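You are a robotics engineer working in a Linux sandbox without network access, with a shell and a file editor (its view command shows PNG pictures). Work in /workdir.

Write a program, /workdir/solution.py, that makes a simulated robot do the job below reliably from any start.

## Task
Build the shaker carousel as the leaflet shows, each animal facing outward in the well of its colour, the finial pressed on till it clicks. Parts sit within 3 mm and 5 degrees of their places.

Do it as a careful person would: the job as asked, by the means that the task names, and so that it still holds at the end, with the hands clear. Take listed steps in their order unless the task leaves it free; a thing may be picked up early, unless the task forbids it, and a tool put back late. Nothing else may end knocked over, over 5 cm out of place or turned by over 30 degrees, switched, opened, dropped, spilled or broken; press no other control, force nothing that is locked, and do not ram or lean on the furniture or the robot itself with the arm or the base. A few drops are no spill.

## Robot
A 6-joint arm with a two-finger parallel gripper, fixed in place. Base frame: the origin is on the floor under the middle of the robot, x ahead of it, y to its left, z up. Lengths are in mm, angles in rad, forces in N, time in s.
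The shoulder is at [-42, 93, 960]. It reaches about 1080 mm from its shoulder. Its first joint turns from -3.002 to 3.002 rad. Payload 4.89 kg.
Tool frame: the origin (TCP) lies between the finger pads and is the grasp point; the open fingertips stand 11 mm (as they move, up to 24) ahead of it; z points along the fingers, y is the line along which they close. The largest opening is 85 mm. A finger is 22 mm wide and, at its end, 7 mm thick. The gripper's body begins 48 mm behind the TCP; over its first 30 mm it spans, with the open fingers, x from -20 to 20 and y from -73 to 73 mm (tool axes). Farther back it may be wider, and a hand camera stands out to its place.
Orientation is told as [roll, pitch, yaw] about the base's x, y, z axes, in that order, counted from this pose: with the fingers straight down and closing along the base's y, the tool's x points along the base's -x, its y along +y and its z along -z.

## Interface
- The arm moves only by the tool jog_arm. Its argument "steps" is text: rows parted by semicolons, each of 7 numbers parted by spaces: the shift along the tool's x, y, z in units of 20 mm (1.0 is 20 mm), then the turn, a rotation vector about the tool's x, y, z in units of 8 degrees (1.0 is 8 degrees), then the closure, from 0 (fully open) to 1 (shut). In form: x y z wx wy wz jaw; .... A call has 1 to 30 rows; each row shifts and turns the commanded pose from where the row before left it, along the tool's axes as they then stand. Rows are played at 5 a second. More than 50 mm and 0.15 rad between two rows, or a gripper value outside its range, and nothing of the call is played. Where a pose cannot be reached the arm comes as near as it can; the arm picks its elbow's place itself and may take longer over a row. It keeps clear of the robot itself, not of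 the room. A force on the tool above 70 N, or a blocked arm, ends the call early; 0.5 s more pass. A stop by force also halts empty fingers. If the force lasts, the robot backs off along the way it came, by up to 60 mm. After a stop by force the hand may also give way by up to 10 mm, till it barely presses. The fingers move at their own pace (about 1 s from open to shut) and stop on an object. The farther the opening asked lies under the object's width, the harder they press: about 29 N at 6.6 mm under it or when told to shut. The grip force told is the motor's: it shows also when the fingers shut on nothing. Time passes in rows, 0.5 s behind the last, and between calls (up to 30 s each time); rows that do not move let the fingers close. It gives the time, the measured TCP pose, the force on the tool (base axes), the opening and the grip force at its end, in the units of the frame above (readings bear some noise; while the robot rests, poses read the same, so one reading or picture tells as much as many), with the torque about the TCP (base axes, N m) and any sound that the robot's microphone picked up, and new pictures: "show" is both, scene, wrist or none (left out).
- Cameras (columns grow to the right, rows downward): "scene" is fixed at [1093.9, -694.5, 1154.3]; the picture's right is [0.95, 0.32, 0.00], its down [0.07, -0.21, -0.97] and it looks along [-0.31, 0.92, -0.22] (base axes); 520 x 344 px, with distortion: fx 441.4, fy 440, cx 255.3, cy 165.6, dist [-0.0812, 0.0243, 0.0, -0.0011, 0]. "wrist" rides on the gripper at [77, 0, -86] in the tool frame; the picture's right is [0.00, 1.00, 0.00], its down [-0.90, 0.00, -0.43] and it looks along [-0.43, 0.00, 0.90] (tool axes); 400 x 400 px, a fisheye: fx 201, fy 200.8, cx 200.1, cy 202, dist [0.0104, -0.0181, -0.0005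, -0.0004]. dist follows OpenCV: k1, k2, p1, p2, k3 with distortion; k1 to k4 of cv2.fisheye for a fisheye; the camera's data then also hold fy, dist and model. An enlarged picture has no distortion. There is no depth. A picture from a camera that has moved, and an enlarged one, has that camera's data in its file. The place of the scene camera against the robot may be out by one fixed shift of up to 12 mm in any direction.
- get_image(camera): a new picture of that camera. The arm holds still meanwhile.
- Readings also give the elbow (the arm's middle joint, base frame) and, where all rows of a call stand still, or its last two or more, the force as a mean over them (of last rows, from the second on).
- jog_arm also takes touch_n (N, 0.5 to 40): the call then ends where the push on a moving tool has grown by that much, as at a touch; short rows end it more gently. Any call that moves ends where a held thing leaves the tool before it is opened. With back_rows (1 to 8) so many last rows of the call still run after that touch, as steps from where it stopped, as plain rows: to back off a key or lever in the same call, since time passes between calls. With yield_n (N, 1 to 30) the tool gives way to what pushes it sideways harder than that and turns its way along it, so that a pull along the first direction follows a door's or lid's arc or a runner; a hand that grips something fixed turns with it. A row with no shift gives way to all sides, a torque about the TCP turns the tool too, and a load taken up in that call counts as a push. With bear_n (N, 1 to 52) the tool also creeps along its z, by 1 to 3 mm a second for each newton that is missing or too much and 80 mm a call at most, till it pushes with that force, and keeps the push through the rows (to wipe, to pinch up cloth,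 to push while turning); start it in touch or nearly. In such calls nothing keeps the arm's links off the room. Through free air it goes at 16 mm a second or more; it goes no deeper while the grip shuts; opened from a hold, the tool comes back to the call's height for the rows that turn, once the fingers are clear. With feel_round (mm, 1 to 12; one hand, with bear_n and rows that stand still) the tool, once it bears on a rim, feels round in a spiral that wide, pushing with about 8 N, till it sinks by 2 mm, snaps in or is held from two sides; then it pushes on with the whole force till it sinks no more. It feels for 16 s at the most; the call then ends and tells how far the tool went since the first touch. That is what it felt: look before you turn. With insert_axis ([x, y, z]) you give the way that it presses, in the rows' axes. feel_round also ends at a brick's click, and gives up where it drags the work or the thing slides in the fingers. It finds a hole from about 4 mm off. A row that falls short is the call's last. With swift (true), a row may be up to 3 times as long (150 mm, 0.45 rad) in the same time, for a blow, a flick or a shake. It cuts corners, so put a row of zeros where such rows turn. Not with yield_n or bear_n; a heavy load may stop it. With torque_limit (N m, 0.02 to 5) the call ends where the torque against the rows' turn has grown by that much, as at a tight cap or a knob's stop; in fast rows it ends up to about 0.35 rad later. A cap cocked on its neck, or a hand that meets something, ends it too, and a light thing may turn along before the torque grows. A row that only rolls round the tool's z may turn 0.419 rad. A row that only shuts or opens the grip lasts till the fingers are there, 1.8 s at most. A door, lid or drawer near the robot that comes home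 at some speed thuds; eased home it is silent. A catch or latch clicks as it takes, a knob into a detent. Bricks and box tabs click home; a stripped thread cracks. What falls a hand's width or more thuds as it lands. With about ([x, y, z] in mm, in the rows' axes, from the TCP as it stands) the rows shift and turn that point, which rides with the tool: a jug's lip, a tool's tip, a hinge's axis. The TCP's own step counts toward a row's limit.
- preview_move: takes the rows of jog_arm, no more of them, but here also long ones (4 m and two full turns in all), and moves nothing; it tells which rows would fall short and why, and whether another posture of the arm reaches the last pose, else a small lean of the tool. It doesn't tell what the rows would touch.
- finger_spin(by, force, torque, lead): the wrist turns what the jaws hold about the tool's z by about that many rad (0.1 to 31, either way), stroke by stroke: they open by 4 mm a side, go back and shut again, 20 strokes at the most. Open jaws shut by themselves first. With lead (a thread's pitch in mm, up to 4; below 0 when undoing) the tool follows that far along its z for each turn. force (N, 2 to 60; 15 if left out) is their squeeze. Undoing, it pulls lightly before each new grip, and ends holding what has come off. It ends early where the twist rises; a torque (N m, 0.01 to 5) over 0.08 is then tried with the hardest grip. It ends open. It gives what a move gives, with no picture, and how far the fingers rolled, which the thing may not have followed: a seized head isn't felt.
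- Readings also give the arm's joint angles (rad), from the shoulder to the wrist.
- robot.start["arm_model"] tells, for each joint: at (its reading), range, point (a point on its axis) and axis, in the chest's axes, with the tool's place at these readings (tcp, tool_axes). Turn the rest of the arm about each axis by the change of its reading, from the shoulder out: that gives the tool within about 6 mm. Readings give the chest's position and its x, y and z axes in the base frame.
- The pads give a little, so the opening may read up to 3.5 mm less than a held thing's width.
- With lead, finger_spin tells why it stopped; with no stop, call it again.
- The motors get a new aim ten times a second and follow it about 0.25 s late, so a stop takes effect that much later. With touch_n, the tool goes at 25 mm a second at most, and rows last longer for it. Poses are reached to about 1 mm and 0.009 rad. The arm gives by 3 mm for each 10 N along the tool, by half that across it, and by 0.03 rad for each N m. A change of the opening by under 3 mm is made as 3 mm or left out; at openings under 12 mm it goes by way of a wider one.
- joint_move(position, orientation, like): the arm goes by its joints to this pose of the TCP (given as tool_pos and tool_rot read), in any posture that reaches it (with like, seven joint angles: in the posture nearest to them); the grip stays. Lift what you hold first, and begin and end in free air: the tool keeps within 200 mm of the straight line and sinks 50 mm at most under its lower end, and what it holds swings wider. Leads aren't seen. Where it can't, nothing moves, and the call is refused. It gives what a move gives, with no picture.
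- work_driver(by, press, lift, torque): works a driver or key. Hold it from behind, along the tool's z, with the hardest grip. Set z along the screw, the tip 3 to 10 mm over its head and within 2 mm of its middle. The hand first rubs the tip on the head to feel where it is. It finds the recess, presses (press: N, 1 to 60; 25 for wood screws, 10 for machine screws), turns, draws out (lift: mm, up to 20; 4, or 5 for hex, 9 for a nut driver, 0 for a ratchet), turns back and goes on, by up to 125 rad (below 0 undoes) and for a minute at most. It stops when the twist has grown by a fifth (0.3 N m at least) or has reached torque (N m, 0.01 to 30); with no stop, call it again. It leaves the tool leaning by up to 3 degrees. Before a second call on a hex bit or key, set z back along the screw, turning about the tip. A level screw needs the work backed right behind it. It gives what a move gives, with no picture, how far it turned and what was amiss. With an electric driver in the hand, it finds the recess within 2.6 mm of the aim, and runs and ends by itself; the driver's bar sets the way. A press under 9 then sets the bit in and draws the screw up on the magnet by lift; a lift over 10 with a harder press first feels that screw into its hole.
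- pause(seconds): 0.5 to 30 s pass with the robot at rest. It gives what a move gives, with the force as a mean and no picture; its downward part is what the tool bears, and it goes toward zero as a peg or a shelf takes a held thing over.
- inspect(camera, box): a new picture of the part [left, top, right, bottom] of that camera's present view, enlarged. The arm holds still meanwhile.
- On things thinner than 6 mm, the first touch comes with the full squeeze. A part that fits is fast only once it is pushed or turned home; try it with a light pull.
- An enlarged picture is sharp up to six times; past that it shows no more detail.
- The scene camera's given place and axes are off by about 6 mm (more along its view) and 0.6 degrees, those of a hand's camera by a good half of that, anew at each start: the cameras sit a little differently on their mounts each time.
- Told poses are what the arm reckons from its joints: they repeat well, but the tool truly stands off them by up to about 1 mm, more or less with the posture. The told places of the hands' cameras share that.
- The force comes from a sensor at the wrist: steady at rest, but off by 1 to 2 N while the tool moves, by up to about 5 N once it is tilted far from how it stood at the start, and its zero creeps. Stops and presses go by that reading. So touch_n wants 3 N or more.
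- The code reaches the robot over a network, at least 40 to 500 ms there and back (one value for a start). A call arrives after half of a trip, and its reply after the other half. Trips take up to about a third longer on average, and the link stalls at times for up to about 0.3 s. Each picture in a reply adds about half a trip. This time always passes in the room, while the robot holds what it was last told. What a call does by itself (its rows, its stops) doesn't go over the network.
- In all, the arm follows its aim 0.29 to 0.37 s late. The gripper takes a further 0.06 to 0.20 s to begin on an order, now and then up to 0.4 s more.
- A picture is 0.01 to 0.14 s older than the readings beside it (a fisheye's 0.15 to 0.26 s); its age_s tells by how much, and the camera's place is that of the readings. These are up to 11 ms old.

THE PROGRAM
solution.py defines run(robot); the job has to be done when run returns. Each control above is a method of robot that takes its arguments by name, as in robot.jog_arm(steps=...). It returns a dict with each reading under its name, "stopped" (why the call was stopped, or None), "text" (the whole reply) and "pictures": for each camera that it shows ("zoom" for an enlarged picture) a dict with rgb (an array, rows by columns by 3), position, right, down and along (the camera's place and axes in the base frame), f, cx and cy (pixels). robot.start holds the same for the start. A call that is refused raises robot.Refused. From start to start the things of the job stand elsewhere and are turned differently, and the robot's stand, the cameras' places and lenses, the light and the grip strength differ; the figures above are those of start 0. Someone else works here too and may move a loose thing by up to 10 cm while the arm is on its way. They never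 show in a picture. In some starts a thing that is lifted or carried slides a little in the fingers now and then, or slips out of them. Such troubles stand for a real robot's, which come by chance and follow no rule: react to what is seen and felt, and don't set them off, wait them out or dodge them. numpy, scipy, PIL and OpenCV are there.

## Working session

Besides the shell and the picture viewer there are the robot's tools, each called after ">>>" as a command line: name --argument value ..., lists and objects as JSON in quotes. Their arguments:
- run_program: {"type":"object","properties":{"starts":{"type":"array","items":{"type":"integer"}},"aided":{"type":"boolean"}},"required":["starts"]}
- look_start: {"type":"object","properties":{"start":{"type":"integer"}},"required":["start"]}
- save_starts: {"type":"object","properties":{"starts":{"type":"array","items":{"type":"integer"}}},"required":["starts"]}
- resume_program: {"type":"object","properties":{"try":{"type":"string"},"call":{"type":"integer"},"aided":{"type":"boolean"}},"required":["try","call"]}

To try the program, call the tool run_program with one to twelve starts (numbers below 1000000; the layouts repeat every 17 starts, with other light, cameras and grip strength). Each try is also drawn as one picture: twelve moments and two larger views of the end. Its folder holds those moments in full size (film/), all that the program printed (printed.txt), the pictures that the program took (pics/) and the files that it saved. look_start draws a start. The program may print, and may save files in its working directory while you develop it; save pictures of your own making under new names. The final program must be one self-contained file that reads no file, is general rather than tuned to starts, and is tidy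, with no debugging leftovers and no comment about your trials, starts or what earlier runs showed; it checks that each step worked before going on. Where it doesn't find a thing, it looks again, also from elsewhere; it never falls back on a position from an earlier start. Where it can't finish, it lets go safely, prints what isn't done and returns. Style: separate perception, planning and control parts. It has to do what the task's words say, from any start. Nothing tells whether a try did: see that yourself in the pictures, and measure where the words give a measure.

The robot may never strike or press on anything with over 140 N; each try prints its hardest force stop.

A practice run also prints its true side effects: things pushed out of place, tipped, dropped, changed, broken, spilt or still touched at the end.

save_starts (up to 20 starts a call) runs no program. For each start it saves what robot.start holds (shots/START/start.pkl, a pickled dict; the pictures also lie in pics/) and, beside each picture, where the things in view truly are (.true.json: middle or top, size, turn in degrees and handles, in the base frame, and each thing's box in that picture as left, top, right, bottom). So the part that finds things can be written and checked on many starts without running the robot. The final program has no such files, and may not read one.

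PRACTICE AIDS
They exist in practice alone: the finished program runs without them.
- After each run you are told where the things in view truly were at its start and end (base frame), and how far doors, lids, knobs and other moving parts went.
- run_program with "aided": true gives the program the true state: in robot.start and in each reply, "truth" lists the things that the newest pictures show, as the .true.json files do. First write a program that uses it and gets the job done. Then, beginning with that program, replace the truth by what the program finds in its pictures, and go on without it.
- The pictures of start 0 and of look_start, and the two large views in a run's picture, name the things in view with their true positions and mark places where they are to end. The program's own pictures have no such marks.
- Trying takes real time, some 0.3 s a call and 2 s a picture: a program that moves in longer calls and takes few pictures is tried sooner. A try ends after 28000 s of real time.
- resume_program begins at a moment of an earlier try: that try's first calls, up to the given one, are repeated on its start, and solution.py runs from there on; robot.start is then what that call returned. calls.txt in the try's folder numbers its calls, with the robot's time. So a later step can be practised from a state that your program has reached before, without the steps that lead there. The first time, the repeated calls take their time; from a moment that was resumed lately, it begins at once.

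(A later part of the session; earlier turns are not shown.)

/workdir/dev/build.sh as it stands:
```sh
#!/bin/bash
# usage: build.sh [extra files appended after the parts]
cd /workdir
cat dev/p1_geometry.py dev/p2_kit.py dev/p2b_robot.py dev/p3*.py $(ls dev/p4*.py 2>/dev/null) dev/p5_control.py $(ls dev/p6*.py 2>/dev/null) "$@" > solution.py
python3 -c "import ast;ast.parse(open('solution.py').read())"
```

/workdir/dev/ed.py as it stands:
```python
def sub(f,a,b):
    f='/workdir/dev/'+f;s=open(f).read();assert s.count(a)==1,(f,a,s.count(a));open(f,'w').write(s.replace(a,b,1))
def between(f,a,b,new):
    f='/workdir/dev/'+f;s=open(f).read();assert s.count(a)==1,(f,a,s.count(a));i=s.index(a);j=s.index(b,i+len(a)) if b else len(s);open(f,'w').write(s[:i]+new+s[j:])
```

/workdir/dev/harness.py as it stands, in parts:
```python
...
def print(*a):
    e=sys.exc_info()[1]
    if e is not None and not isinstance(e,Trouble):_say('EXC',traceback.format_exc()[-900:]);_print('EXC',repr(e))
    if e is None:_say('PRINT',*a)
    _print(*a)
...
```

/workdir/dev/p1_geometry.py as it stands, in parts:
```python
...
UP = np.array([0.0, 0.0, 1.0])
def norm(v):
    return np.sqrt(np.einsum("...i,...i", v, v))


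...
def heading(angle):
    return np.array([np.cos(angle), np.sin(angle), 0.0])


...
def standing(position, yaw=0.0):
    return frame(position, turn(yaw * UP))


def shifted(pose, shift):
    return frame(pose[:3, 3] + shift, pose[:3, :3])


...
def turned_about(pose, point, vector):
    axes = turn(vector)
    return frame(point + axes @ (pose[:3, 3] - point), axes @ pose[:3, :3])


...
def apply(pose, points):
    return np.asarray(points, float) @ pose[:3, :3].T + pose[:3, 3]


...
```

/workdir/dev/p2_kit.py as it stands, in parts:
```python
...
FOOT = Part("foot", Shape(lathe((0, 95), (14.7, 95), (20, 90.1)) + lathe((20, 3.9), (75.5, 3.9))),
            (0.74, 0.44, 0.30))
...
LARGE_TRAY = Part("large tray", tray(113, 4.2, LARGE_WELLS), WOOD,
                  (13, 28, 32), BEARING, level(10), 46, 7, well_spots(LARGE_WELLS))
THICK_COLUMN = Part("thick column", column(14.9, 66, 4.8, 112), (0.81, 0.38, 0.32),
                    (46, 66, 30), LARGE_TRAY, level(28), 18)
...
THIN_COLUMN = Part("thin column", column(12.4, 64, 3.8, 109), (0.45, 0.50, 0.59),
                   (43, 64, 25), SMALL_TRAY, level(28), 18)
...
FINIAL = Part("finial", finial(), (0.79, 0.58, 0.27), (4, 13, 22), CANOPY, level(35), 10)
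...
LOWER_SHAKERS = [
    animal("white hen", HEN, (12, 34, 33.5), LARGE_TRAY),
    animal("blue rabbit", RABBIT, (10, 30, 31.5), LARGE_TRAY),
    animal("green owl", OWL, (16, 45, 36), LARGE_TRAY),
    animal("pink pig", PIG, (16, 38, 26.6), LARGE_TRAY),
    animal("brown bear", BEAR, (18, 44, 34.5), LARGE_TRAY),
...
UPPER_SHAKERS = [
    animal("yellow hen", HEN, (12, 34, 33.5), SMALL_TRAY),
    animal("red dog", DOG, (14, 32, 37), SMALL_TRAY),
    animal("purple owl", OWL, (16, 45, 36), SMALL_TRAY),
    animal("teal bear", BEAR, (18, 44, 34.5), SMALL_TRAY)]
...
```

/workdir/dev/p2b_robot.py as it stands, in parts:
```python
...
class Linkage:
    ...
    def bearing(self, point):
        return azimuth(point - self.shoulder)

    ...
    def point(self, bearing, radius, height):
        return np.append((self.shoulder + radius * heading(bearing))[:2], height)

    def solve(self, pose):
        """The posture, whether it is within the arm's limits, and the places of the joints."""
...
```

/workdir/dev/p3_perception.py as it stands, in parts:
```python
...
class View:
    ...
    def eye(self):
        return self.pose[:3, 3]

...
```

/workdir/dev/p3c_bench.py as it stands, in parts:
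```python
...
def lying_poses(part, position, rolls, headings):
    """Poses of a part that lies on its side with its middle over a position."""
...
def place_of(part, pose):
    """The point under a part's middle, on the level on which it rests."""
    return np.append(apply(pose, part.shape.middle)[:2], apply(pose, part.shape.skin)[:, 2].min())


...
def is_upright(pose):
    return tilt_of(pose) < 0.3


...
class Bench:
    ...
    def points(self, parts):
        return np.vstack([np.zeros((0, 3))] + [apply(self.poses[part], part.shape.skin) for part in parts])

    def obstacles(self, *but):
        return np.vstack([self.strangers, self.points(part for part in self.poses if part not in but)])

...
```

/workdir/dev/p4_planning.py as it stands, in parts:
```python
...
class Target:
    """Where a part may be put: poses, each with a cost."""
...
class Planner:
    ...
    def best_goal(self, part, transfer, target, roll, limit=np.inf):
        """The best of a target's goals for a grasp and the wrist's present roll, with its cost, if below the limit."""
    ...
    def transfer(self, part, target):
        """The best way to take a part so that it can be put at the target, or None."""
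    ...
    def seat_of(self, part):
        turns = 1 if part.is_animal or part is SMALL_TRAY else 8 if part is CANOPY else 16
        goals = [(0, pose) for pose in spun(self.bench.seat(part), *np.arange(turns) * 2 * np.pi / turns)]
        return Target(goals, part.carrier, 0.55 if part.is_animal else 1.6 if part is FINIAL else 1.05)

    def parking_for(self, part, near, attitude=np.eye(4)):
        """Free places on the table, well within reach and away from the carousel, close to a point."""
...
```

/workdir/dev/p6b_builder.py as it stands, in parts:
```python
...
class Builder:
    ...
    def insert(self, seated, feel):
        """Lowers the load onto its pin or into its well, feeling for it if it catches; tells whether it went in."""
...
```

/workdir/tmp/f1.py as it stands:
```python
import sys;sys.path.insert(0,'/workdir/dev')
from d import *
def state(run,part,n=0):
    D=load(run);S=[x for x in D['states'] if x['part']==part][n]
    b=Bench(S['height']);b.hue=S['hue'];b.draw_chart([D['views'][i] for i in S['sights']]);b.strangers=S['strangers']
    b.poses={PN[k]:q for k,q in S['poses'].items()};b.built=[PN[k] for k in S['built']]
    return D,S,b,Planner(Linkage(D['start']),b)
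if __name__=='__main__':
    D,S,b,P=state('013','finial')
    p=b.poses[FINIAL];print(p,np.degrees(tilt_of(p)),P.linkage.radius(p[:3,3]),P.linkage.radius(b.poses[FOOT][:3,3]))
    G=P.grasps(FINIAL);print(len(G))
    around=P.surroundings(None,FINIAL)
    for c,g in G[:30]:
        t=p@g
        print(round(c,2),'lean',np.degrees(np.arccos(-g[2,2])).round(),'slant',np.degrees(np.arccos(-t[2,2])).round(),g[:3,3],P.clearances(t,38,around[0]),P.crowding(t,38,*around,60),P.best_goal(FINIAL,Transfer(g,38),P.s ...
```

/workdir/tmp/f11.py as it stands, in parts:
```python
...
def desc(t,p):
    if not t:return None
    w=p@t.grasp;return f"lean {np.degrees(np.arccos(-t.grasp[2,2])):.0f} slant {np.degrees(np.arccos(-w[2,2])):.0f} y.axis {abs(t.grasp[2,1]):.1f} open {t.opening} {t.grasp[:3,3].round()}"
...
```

```bash
cd /workdir/dev; python3 - <<'E'
from ed import *
between('p4_planning.py','    def parking_for(self','    def in_the_way','''    def parking_for(self, part, near, attitude=np.eye(4)):
        """Free places on the table, well within reach and away from the carousel, close to a point.
        A part that has to lie there lies across the arm's reach, with room for a leaning hand beyond its top."""
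        bench, chart = self.bench, self.bench.chart
        others, radius = cKDTree(bench.obstacles(part)[:, :2]), norm(apply(attitude, part.shape.skin)[:, :2]).max()

        def room(points):
            to_carousel = norm((points - bench.poses[FOOT][:3, 3])[..., :2]) - LARGE_TRAY.shape.radius
            return np.minimum(others.query(points[..., :2])[0], to_carousel)

        inland = ndimage.distance_transform_edt(chart.table) * chart.CELL > radius + 30
        places = chart.places[::10, ::10][inland[::10, ::10]]
        places = places[(room(places) > radius + 18) & (np.abs(self.linkage.radius(places) - 655) < 135)]
        costs = norm((places - near)[:, :2]) / 200 + np.maximum(radius + 85 - room(places), 0) / 15
        goals = []
        for index, yaw in product(np.argsort(costs)[:90:3], np.arange(12) * np.pi / 6):
            cost, goal = costs[index], standing(places[index], yaw) @ attitude
            if not is_upright(goal):
                cost += 2 * abs(goal[:3, 2] @ heading(self.linkage.bearing(places[index])))
                cost += np.maximum(90 - room(apply(goal, np.outer([100, 180], UP))), 0).sum() / 20
            goals.append((cost, goal))
        return Target(goals)

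''')
E
cd ..; cat > tmp/f12.py <<'E'
import sys;sys.path.insert(0,'/workdir/tmp')
from f11 import *
def chain(P,part):
    b=P.bench;out=[]
    for k in range(4):
        p=b.poses[part];pl=place_of(part,p)
        if part.carrier in b.built:
            t=P.transfer(part,P.seat_of(part))
            if t:return out+['seat '+desc(t,p)[:16]]
        elif is_upright(p):return out
        for name,att in (('stand',np.eye(4)),('lay',shifted(p,-pl))):
            T=P.parking_for(part,pl,att);t=P.transfer(part,T)
            if t:
                b.poses[part]=P.best_goal(part,t,T,P.linkage.solve(p@t.grasp)[0][3])[0];out.append(name+' '+desc(t,p)[:16]);break
        else:return out+['STUCK']
    return out+['LOOP']
np.seterr(all='ignore')
for run in ('019_start27','019_start39'):
    D,S,b,P=state(run,'finial');print(run,chain(P,FINIAL))
rng=np.random.default_rng(0)
for run,at in (('019_start36','white hen'),('019_start17','pink pig'),('019_start27','thick column')):
    D,S,b,P=state(run,at)
    for part in [p for p in [*LOWER_SHAKERS,UPPER_SHAKERS[1],THICK_COLUMN,THIN_COLUMN] if p not in b.built]:
        keep=b.poses[part]
        for k in range(2):
            while 1:
                pl=P.linkage.point(P.linkage.bearing(b.poses[FOOT][:3,3])+rng.uniform(-.55,.4),rng.uniform(560,950),b.height)
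                L=lying_poses(part,pl,10,1);p=L[rng.integers(10)];p=turned_about(p,pl,UP*rng.uniform(0,6.3))
                if cKDTree(b.obstacles(part)[:,:2]).query(apply(p,part.shape.skin)[:,:2])[0].min()>15:break
            b.poses[part]=p;t=time.time();print(part.name,round(P.linkage.radius(pl)),chain(P,part),round(time.time()-t,1))
        b.poses[part]=keep
E
python3 tmp/f12.py
```

```text
019_start27 ['lay lean 102 slant 0', 'seat lean 90 slant 12']
019_start39 ['lay lean 103 slant 0', 'seat lean 90 slant 13']
white hen 916 ['stand lean 50 slant 37', 'seat lean 0 slant 0 y'] 0.9
white hen 894 ['lay lean 91 slant na', 'stand lean 50 slant 42', 'seat lean 0 slant 0 y'] 2.6
blue rabbit 867 ['stand lean 40 slant 61', 'seat lean 0 slant 0 y'] 0.8
blue rabbit 871 ['lay lean 101 slant 0', 'stand lean 65 slant 37', 'seat lean 0 slant 0 y'] 5.1
green owl 702 ['stand lean 50 slant 43', 'seat lean 0 slant 0 y'] 0.8
green owl 922 ['lay lean 105 slant 1', 'stand lean 40 slant 56', 'seat lean 0 slant 0 y'] 1.3
pink pig 930 ['stand lean 50 slant 36', 'seat lean 0 slant 0 y'] 0.9
pink pig 844 ['STUCK'] 0.9
brown bear 566 ['lay lean 96 slant 0 ', 'stand lean 57 slant 38', 'seat lean 0 slant 0 y'] 3.5
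brown bear 881 ['lay lean 90 slant na', 'stand lean 50 slant 40', 'seat lean 0 slant 0 y'] 2.2
black cat 920 ['lay lean 100 slant 0', 'stand lean 50 slant 50', 'seat lean 0 slant 0 y'] 1.2
black cat 934 ['STUCK'] 0.2
orange fox 722 ['stand lean 65 slant 30', 'seat lean 0 slant 0 y'] 3.5
orange fox 591 ['stand lean 57 slant 37', 'seat lean 0 slant 0 y'] 1.2
red dog 759 ['stand lean 40 slant 61'] 0.5
red dog 820 ['stand lean 50 slant 49'] 0.8
thick column 896 ['lay lean 90 slant 0 ', 'seat lean 57 slant 33'] 1.2
thick column 633 ['STUCK'] 2.3
thin column 711 ['STUCK'] 2.4
thin column 807 ['lay lean 90 slant 0 ', 'stand lean 30 slant 60'] 2.4
pink pig 637 ['STUCK'] 1.3
pink pig 748 ['stand lean 65 slant 25', 'seat lean 0 slant 0 y'] 2.4
brown bear 709 ['lay lean 97 slant 0 ', 'stand lean 50 slant 47', 'seat lean 0 slant 0 y'] 5.7
brown bear 865 ['stand lean 57 slant 38', 'seat lean 0 slant 0 y'] 1.5
black cat 594 ['stand lean 50 slant 50', 'seat lean 10 slant 10'] 5.5
black cat 872 ['lay lean 101 slant n', 'stand lean 40 slant 61', 'seat lean 0 slant 0 y'] 10.1
orange fox 701 ['stand lean 50 slant 47', 'seat lean 0 slant 0 y'] 3.5
orange fox 834 ['lay lean 93 slant 0 ', 'seat lean 30 slant 63'] 3.5
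red dog 768 ['stand lean 57 slant 36'] 5.4
red dog 697 ['lay lean 141 slant 5', 'stand lean 30 slant 62'] 1.8
thick column 594 ['seat lean 30 slant 60'] 0.1
thick column 624 ['STUCK'] 1.7
thin column 838 ['stand lean 40 slant 50'] 0.8
thin column 619 ['stand lean 40 slant 50'] 0.7
red dog 682 ['stand lean 40 slant 58'] 0.4
red dog 567 ['stand lean 50 slant 43'] 1.4
thick column 602 ['seat lean 30 slant 60'] 0.2
thick column 592 ['seat lean 50 slant 40'] 0.3
thin column 623 ['stand lean 30 slant 60'] 1.1
thin column 916 ['lay lean 100 slant 1', 'stand lean 50 slant 40'] 0.8
```

```bash
cd /workdir; dev/build.sh dev/harness.py
```

```text
(no output)
```

>>> run_program --starts '[44,56,35,38,40,41,42,43]' --aided true

```text
start 44: the program ran to its end; ended at 926 s after 456 calls; force stops 0; side effects: none; picture: runs/020_start44/film.png
truly, at the start (base frame, mm): carousel foot middle [551.0, 538.0, 778.0], turned 138.0 degrees; brass bearing middle [199.0, 857.0, 745.0], turned 85.0 degrees; large tray middle [461.0, 782.0, 754.0], turned -42.0 degrees; hen shaker middle [847.0, 192.0, 771.0], turned 135.0 degrees; pig shaker middle [829.0, 270.0, 761.0], turned -47.0 degrees; fox shaker middle [796.0, 162.0, 778.0], turned 136.0 degrees; rabbit shaker middle [825.0, 378.0, 776.0], turned 165.0 degrees; bear shaker middle [759.0, 258.0, 775.0], turned 135.0 degrees; owl shaker middle [640.0, 307.0, 774.0], turned -133.0 degrees; cat shaker middle [806.0, 656.0, 778.0], turned -5.0 degrees; thick column middle [250.0, 770.0, 796.0], turned 91.0 degrees; small tray middle [883.0, 532.0, 754.0], turned -37.0 degrees; hen shaker middle [694.0, 385.0, 771.0], turned -63.0 degrees; owl shaker middle [736.0, 709.0, 774.0], turned -47.0 degrees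; dog shaker middle [728.0, 191.0, 778.0], turned 135.0 degrees; bear shaker middle [724.0, 596.0, 775.0], turned 146.0 degrees
truly, at the end (base frame, mm): carousel foot middle [551.0, 538.0, 778.0], turned 138.0 degrees; large tray middle [551.0, 538.0, 784.0], turned -79.0 degrees; hen shaker middle [468.0, 523.0, 807.0], turned -81.0 degrees; pig shaker middle [512.0, 463.0, 797.0], turned -28.0 degrees; fox shaker middle [585.0, 460.0, 814.0], turned 24.0 degrees; bear shaker middle [619.0, 588.0, 811.0], turned 127.0 degrees; owl shaker middle [554.0, 624.0, 810.0], turned 178.0 degrees; cat shaker middle [486.0, 594.0, 814.0], turned -130.0 degrees; thick column middle [551.0, 538.0, 854.0], turned 50.0 degrees; small tray middle [551.0, 538.0, 878.0], turned -79.0 degrees; hen shaker middle [498.0, 528.0, 901.0], turned -79.0 degrees; owl shaker middle [561.0, 485.0, 904.0], turned 11.0 degrees; dog shaker middle [602.0, 548.0, 908.0], turned 101.0 degrees; bear shaker middle [541.0, 591.0, 905.0], turned -169.0 degrees; thin column middle [551.0, 538.0, 946.0], turned -45.0 degrees; striped roof middle [551.0, 538.0, 973.0], turned 146.0 degrees
The carousel is built and the finial has clicked.

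start 56: the program ran to its end; ended at 1085 s after 518 calls; force stops 0; side effects: none; picture: runs/020_start56/film.png
truly, at the start (base frame, mm): carousel foot middle [456.0, 607.0, 778.0], turned -45.0 degrees; brass bearing middle [246.0, 590.0, 745.0], turned -91.0 degrees; large tray middle [363.0, 903.0, 754.0], turned -113.0 degrees; hen shaker middle [317.0, 513.0, 771.0], turned 84.0 degrees; pig shaker middle [765.0, 455.0, 761.0], turned 42.0 degrees; fox shaker middle [651.0, 343.0, 778.0], turned 8.0 degrees; rabbit shaker middle [865.0, 419.0, 776.0], turned -3.0 degrees; bear shaker middle [836.0, 257.0, 775.0], turned -90.0 degrees; owl shaker middle [714.0, 168.0, 774.0], turned -25.0 degrees; cat shaker middle [536.0, 384.0, 778.0], turned -64.0 degrees; thick column middle [329.0, 676.0, 796.0], turned 168.0 degrees; small tray middle [690.0, 636.0, 754.0], turned -44.0 degrees; hen shaker middle [639.0, 502.0, 771.0], turned 121.0 degrees; owl shaker middle [712.0, 415.0, 774.0], turned -150.0 degrees; dog shaker middle [687.0, 281.0, 778.0], turned -53.0 degrees; bear shaker middle [512.0, 465.0, 775.0], turned -71.0 degrees
truly, at the end (base frame, mm): carousel foot middle [456.0, 606.0, 778.0], turned -45.0 degrees; large tray middle [456.0, 606.0, 784.0], turned -136.0 degrees; hen shaker middle [396.0, 667.0, 807.0], turned -136.0 degrees; pig shaker middle [370.0, 598.0, 797.0], turned -84.0 degrees; fox shaker middle [410.0, 535.0, 814.0], turned -33.0 degrees; rabbit shaker middle [483.0, 526.0, 812.0], turned 16.0 degrees; bear shaker middle [536.0, 577.0, 811.0], turned 70.0 degrees; owl shaker middle [529.0, 651.0, 810.0], turned 121.0 degrees; cat shaker middle [467.0, 690.0, 814.0], turned 171.0 degrees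; thick column middle [456.0, 606.0, 854.0], turned 167.0 degrees; small tray middle [456.0, 606.0, 878.0], turned -135.0 degrees; hen shaker middle [419.0, 643.0, 901.0], turned -135.0 degrees; owl shaker middle [417.0, 568.0, 904.0], turned -45.0 degrees; dog shaker middle [492.0, 569.0, 908.0], turned 45.0 degrees; bear shaker middle [494.0, 644.0, 905.0], turned 134.0 degrees; thin column middle [455.0, 606.0, 946.0], turned -88.0 degrees
Setback: the pink pig does not sit right in the fingers.
Setting it down as it is: the pink pig does not sit right in the fingers.
Setback: the black cat did not come free.
Setting it down as it is: the black cat does not sit right in the fingers.
The carousel is built and the finial has clicked.

start 35: the program ran to its end; ended at 550 s after 305 calls; force stops 0; side effects: none; picture: runs/020_start35/film.png
truly, at the start (base frame, mm): carousel foot middle [570.0, 595.0, 778.0], turned -45.0 degrees; brass bearing middle [489.0, 466.0, 745.0], turned -50.0 degrees; large tray middle [407.0, 884.0, 754.0], turned 97.0 degrees; hen shaker middle [852.0, 310.0, 771.0], turned -98.0 degrees; pig shaker middle [712.0, 421.0, 761.0], turned 59.0 degrees; fox shaker middle [895.0, 182.0, 778.0], turned -163.0 degrees; rabbit shaker middle [683.0, 321.0, 776.0], turned 95.0 degrees; bear shaker middle [740.0, 243.0, 775.0], turned -116.0 degrees; owl shaker middle [651.0, 484.0, 774.0], turned 134.0 degrees; cat shaker middle [604.0, 362.0, 778.0], turned 63.0 degrees; thick column middle [340.0, 652.0, 796.0], turned -92.0 degrees; small tray middle [830.0, 571.0, 754.0], turned -52.0 degrees; hen shaker middle [831.0, 212.0, 771.0], turned 18.0 degrees; owl shaker middle [802.0, 418.0, 774.0], turned 138.0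 degrees; dog shaker middle [643.0, 259.0, 778.0], turned 96.0 degrees; bear shaker middle [756.0, 339.0, 775.0], turned 124.0 degrees
truly, at the end (base frame, mm): carousel foot middle [570.0, 595.0, 778.0], turned -45.0 degrees; brass bearing middle [545.0, 524.0, 765.0], turned -56.0 degrees; large tray middle [407.0, 884.0, 754.0], turned 97.0 degrees; hen shaker middle [852.0, 310.0, 771.0], turned -98.0 degrees; pig shaker middle [712.0, 421.0, 761.0], turned 59.0 degrees; fox shaker middle [895.0, 182.0, 778.0], turned -163.0 degrees; rabbit shaker middle [683.0, 321.0, 776.0], turned 95.0 degrees; bear shaker middle [740.0, 243.0, 775.0], turned -116.0 degrees; owl shaker middle [651.0, 484.0, 774.0], turned 134.0 degrees; cat shaker middle [604.0, 362.0, 778.0], turned 63.0 degrees; thick column middle [340.0, 652.0, 796.0], turned -92.0 degrees; small tray middle [830.0, 571.0, 754.0], turned -52.0 degrees; hen shaker middle [831.0, 212.0, 771.0], turned 18.0 degrees; owl shaker middle [802.0, 418.0, 774.0], turned 138.0 degrees; dog shaker middle [643.0, 259.0, 778.0], turned 96.0 degrees; bear shaker middle [756.0, 339.0, 775.0], turned 124.0 degrees
Setback: the bearing has slipped out of the fingers.
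Setback: the bearing cannot be looked at.
Setback: the bearing cannot be looked at.
Setback: the bearing cannot be looked at.
Setback: the bearing cannot be looked at.
Setback: the bearing cannot be looked at.
Setback: the bearing cannot be looked at.
Setback: the bearing cannot be looked at.
Setback: the bearing cannot be looked at.
Setback: the bearing cannot be looked at.
Not done: the bearing, the large tray, the white hen, the blue rabbit, the green owl, the pink pig, the brown bear, the black cat, the orange fox, the thick column, the small tray, the yellow hen, the red dog, the purple owl, the teal bear, the thin column, the canopy, the finial.

start 38: the program ran to its end; ended at 888 s after 427 calls; force stops 0; side effects: none; picture: runs/020_start38/film.png
truly, at the start (base frame, mm): carousel foot middle [415.0, 567.0, 778.0], turned 178.0 degrees; brass bearing middle [28.0, 890.0, 745.0], turned 22.0 degrees; large tray middle [321.0, 920.0, 754.0], turned 43.0 degrees; hen shaker middle [555.0, 460.0, 771.0], turned 142.0 degrees; pig shaker middle [797.0, 340.0, 761.0], turned -79.0 degrees; fox shaker middle [822.0, 427.0, 778.0], turned -51.0 degrees; rabbit shaker middle [532.0, 730.0, 776.0], turned -30.0 degrees; bear shaker middle [712.0, 393.0, 775.0], turned 78.0 degrees; owl shaker middle [621.0, 370.0, 774.0], turned -139.0 degrees; cat shaker middle [615.0, 503.0, 778.0], turned 40.0 degrees; thick column middle [251.0, 718.0, 796.0], turned 154.0 degrees; small tray middle [733.0, 615.0, 754.0], turned -51.0 degrees; hen shaker middle [680.0, 309.0, 771.0], turned -121.0 degrees; owl shaker middle [490.0, 844.0, 774.0], turned -15.0 degrees; dog shaker middle [603.0, 266.0, 778.0], turned 2.0 degrees; bear shaker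 middle [581.0, 664.0, 775.0], turned 98.0 degrees
truly, at the end (base frame, mm): carousel foot middle [415.0, 567.0, 778.0], turned 178.0 degrees; large tray middle [415.0, 566.0, 784.0], turned 22.0 degrees; hen shaker middle [447.0, 488.0, 807.0], turned 22.0 degrees; pig shaker middle [497.0, 542.0, 797.0], turned 73.0 degrees; fox shaker middle [485.0, 615.0, 814.0], turned 126.0 degrees; rabbit shaker middle [420.0, 651.0, 812.0], turned 178.0 degrees; bear shaker middle [353.0, 623.0, 811.0], turned -132.0 degrees; owl shaker middle [330.0, 553.0, 810.0], turned -80.0 degrees; cat shaker middle [374.0, 492.0, 814.0], turned -30.0 degrees; thick column middle [415.0, 566.0, 854.0], turned 131.0 degrees; small tray middle [415.0, 566.0, 878.0], turned 22.0 degrees; hen shaker middle [435.0, 516.0, 901.0], turned 22.0 degrees; owl shaker middle [465.0, 586.0, 904.0], turned 112.0 degrees; dog shaker middle [395.0, 614.0, 908.0], turned -158.0 degrees; bear shaker middle [365.0, 546.0, 905.0], turned -68.0 degrees; thin column middle [415.0, 566.0, 946.0], turned -54.0 degrees
The carousel is built and the finial has clicked.

start 40: the program ran to its end; ended at 1091 s after 531 calls; force stops 0; side effects: none; picture: runs/020_start40/film.png
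truly, at the start (base frame, mm): carousel foot middle [516.0, 625.0, 778.0], turned -46.0 degrees; brass bearing middle [294.0, 664.0, 745.0], turned -130.0 degrees; large tray middle [392.0, 891.0, 754.0], turned 52.0 degrees; hen shaker middle [450.0, 474.0, 771.0], turned 67.0 degrees; pig shaker middle [758.0, 368.0, 761.0], turned -40.0 degrees; fox shaker middle [546.0, 320.0, 778.0], turned 114.0 degrees; rabbit shaker middle [576.0, 408.0, 776.0], turned -28.0 degrees; bear shaker middle [792.0, 194.0, 775.0], turned 160.0 degrees; owl shaker middle [734.0, 265.0, 774.0], turned 25.0 degrees; cat shaker middle [869.0, 326.0, 778.0], turned -124.0 degrees; thick column middle [108.0, 877.0, 796.0], turned 151.0 degrees; small tray middle [752.0, 538.0, 754.0], turned -45.0 degrees; hen shaker middle [668.0, 335.0, 771.0], turned 133.0 degrees; owl shaker middle [622.0, 791.0, 774.0], turned -34.0 degrees; dog shaker middle [687.0, 433.0, 778.0], turned 133.0 degrees; bear shaker middle [797.0, 308.0, 775.0], turned -102.0 degrees
truly, at the end (base frame, mm): carousel foot middle [516.0, 625.0, 778.0], turned -46.0 degrees; large tray middle [516.0, 625.0, 784.0], turned 52.0 degrees; hen shaker middle [583.0, 571.0, 807.0], turned 50.0 degrees; pig shaker middle [600.0, 644.0, 797.0], turned 104.0 degrees; fox shaker middle [553.0, 701.0, 814.0], turned 156.0 degrees; rabbit shaker middle [479.0, 701.0, 812.0], turned -153.0 degrees; bear shaker middle [434.0, 643.0, 811.0], turned -102.0 degrees; owl shaker middle [450.0, 572.0, 810.0], turned -51.0 degrees; cat shaker middle [517.0, 539.0, 814.0], turned -1.0 degrees; thick column middle [516.0, 625.0, 854.0], turned 112.0 degrees; small tray middle [517.0, 625.0, 878.0], turned 52.0 degrees; hen shaker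 middle [558.0, 591.0, 901.0], turned 51.0 degrees; owl shaker middle [550.0, 667.0, 904.0], turned 141.0 degrees; dog shaker middle [476.0, 657.0, 908.0], turned -128.0 degrees; bear shaker middle [483.0, 583.0, 905.0], turned -38.0 degrees; thin column middle [517.0, 625.0, 946.0], turned -93.0 degrees
Setback: the green owl does not sit right in the fingers.
Setting it down as it is: the green owl does not sit right in the fingers.
Setback: the fingers did not close on the yellow hen.
The carousel is built and the finial has clicked.

start 41: the program ran to its end; ended at 1574 s after 653 calls; force stops 0; side effects: merry finial on the floor; picture: runs/020_start41/film.png
truly, at the start (base frame, mm): carousel foot middle [601.0, 101.0, 778.0], turned 71.0 degrees; brass bearing middle [854.0, 204.0, 745.0], turned -132.0 degrees; large tray middle [831.0, 378.0, 754.0], turned 177.0 degrees; hen shaker middle [653.0, -239.0, 771.0], turned 129.0 degrees; pig shaker middle [891.0, -123.0, 761.0], turned -97.0 degrees; fox shaker middle [656.0, -316.0, 778.0], turned 63.0 degrees; rabbit shaker middle [496.0, -63.0, 776.0], turned -26.0 degrees; bear shaker middle [500.0, -361.0, 775.0], turned 83.0 degrees; owl shaker middle [598.0, -70.0, 774.0], turned -11.0 degrees; cat shaker middle [545.0, -168.0, 778.0], turned -130.0 degrees; thick column middle [568.0, 489.0, 796.0], turned -133.0 degrees; small tray middle [853.0, 15.0, 754.0], turned 104.0 degrees; hen shaker middle [556.0, -272.0, 771.0], turned 100.0 degrees; owl shaker middle [763.0, -135.0, 774.0], turned 104.0 degrees; dog shaker middle [479.0, -127.0, 778.0], turned -2.0 degrees; bear shaker middle [855.0, -189.0, 775.0], turned 130.0 degrees
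truly, at the end (base frame, mm): 
solution.py:2049: RuntimeWarning: invalid value encountered in arccos
  _say('transfer',part.name,t and (f'lean {np.degrees(np.arccos(-t.grasp[2,2])):.0f} dir {np.degrees(azimuth(t.grasp[:3,1]))-90:.0f} open {t.opening}',t.grasp[:3,3].round(1).tolist()));return t
Setback: the finial does not sit right.
Setback: the finial cannot be taken.
Setback: the finial cannot be taken.
Setback: the finial cannot be taken.
Setback: the finial cannot be taken.
Setback: the finial cannot be taken.
Setback: the finial cannot be taken.
Setback: the finial cannot be taken.
Setback: the finial cannot be taken.
Setback: the finial cannot be taken.
Not done: the finial.

start 42: the program ran to its end; ended at 888 s after 427 calls; force stops 0; side effects: none; picture: runs/020_start42/film.png
truly, at the start (base frame, mm): carousel foot middle [451.0, 520.0, 778.0], turned -27.0 degrees; brass bearing middle [112.0, 857.0, 745.0], turned -27.0 degrees; large tray middle [356.0, 843.0, 754.0], turned -50.0 degrees; hen shaker middle [591.0, 225.0, 771.0], turned 75.0 degrees; pig shaker middle [867.0, 138.0, 761.0], turned 83.0 degrees; fox shaker middle [729.0, 186.0, 778.0], turned -1.0 degrees; rabbit shaker middle [795.0, 328.0, 776.0], turned 133.0 degrees; bear shaker middle [606.0, 383.0, 775.0], turned -31.0 degrees; owl shaker middle [551.0, 346.0, 774.0], turned -152.0 degrees; cat shaker middle [663.0, 437.0, 778.0], turned 71.0 degrees; thick column middle [225.0, 645.0, 796.0], turned -158.0 degrees; small tray middle [748.0, 550.0, 754.0], turned -35.0 degrees; hen shaker middle [718.0, 278.0, 771.0], turned 151.0 degrees; owl shaker middle [699.0, 359.0, 774.0], turned 95.0 degrees; dog shaker middle [812.0, 219.0, 778.0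], turned 135.0 degrees; bear shaker middle [545.0, 682.0, 775.0], turned 2.0 degrees
truly, at the end (base frame, mm): carousel foot middle [451.0, 520.0, 778.0], turned -27.0 degrees; large tray middle [451.0, 520.0, 784.0], turned -62.0 degrees; hen shaker middle [377.0, 480.0, 807.0], turned -63.0 degrees; pig shaker middle [435.0, 437.0, 797.0], turned -11.0 degrees; fox shaker middle [506.0, 455.0, 814.0], turned 40.0 degrees; bear shaker middle [502.0, 588.0, 811.0], turned 143.0 degrees; owl shaker middle [430.0, 603.0, 810.0], turned -166.0 degrees; cat shaker middle [374.0, 554.0, 814.0], turned -114.0 degrees; thick column middle [451.0, 520.0, 854.0], turned -176.0 degrees; small tray middle [451.0, 520.0, 878.0], turned -62.0 degrees; hen shaker middle [405.0, 496.0, 901.0], turned -62.0 degrees; owl shaker middle [477.0, 473.0, 904.0], turned 28.0 degrees; dog shaker middle [497.0, 544.0, 908.0], turned 117.0 degrees; bear shaker middle [427.0, 568.0, 905.0], turned -152.0 degrees; thin column middle [451.0, 520.0, 946.0], turned -57.0 degrees; striped roof middle [451.0, 520.0, 973.0], turned 118.0 degrees
solution.py:2049: RuntimeWarning: invalid value encountered in arccos
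  _say('transfer',part.name,t and (f'lean {np.degrees(np.arccos(-t.grasp[2,2])):.0f} dir {np.degrees(azimuth(t.grasp[:3,1]))-90:.0f} open {t.opening}',t.grasp[:3,3].round(1).tolist()));return t
The carousel is built and the finial has clicked.

start 43: the program ran to its end; ended at 1283 s after 502 calls; force stops 0; side effects: none; picture: runs/020_start43/film.png
truly, at the start (base frame, mm): carousel foot middle [580.0, 460.0, 778.0], turned -41.0 degrees; brass bearing middle [375.0, 505.0, 745.0], turned -80.0 degrees; large tray middle [521.0, 750.0, 754.0], turned -134.0 degrees; hen shaker middle [695.0, 668.0, 771.0], turned -55.0 degrees; pig shaker middle [764.0, 356.0, 761.0], turned -8.0 degrees; fox shaker middle [726.0, 85.0, 778.0], turned -108.0 degrees; rabbit shaker middle [912.0, 279.0, 776.0], turned -127.0 degrees; bear shaker middle [1031.0, 168.0, 775.0], turned 72.0 degrees; owl shaker middle [852.0, 20.0, 774.0], turned -157.0 degrees; cat shaker middle [826.0, 275.0, 778.0], turned 172.0 degrees; thick column middle [258.0, 691.0, 796.0], turned -72.0 degrees; small tray middle [862.0, 493.0, 754.0], turned -41.0 degrees; hen shaker middle [698.0, 193.0, 771.0], turned 158.0 degrees; owl shaker middle [931.0, 191.0, 774.0], turned 173.0 degrees; dog shaker middle [791.0, 209.0, 778.0], turned 93.0 degrees; bear shaker middle [654.0, 273.0, 775.0], turned -18.0 degrees
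truly, at the end (base frame, mm): carousel foot middle [577.0, 458.0, 778.0], turned -41.0 degrees; large tray middle [577.0, 458.0, 784.0], turned -154.0 degrees; hen shaker middle [541.0, 533.0, 807.0], turned -155.0 degrees; pig shaker middle [494.0, 477.0, 797.0], turned -103.0 degrees; fox shaker middle [511.0, 405.0, 814.0], turned -51.0 degrees; rabbit shaker middle [577.0, 373.0, 812.0], turned 0.0 degrees; bear shaker middle [643.0, 404.0, 811.0], turned 51.0 degrees; owl shaker middle [660.0, 477.0, 810.0], turned 103.0 degrees; cat shaker middle [614.0, 533.0, 814.0], turned 153.0 degrees; thick column middle [577.0, 458.0, 854.0], turned -114.0 degrees; small tray middle [577.0, 458.0, 878.0], turned -154.0 degrees; hen shaker middle [554.0, 505.0, 901.0], turned -155.0 degrees; owl shaker middle [528.0, 434.0, 904.0], turned -64.0 degrees; dog shaker middle [600.0, 409.0, 908.0], turned 25.0 degrees; bear shaker middle [625.0, 480.0, 905.0], turned 115.0 degrees; thin column middle [577.0, 458.0, 946.0], turned -81.0 degrees
Setback: the bearing does not sit right.
Setback: the arm was stopped on its way.
Setback: the arm was stopped on its way.
Setback: the arm was stopped on its way.
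Setback: the arm was stopped on its way.
Setback: the arm was stopped on its way.
Setback: the arm was stopped on its way.
Setback: the arm was stopped on its way.
Setback: the arm was stopped on its way.
Setback: the arm was stopped on its way.
Setback: the arm was stopped on its way.
Not done: the finial's click and the last check.
```

```bash
cd /workdir; ls; ls dev; wc -l dev/p*.py dev/harness.py; ls runs | tail -20
```

```text
dev
pics
runs
shots
solution.py
start0
tmp
animals0.txt
animals1.txt
build.sh
collect.py
d.py
devlib.py
ed.py
fitan.py
harness.py
lg
lib0.py
p1_geometry.py
p2_kit.py
p2b_robot.py
p3_perception.py
p3b_survey.py
p3c_bench.py
p4_planning.py
p5_control.py
p6a_scout.py
p6b_builder.py
res
sh
x_nopress.py
   259 dev/p1_geometry.py
   180 dev/p2_kit.py
    95 dev/p2b_robot.py
   255 dev/p3_perception.py
   112 dev/p3b_survey.py
   209 dev/p3c_bench.py
   258 dev/p4_planning.py
   152 dev/p5_control.py
   213 dev/p6a_scout.py
   263 dev/p6b_builder.py
    90 dev/harness.py
  2086 total
012_start10
012_start3
013_start3
014_start3
015_start3
016_start3
017_start3
018_start3
019_start17
019_start27
019_start36
019_start39
020_start35
020_start38
020_start40
020_start41
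020_start42
020_start43
020_start44
020_start56
```

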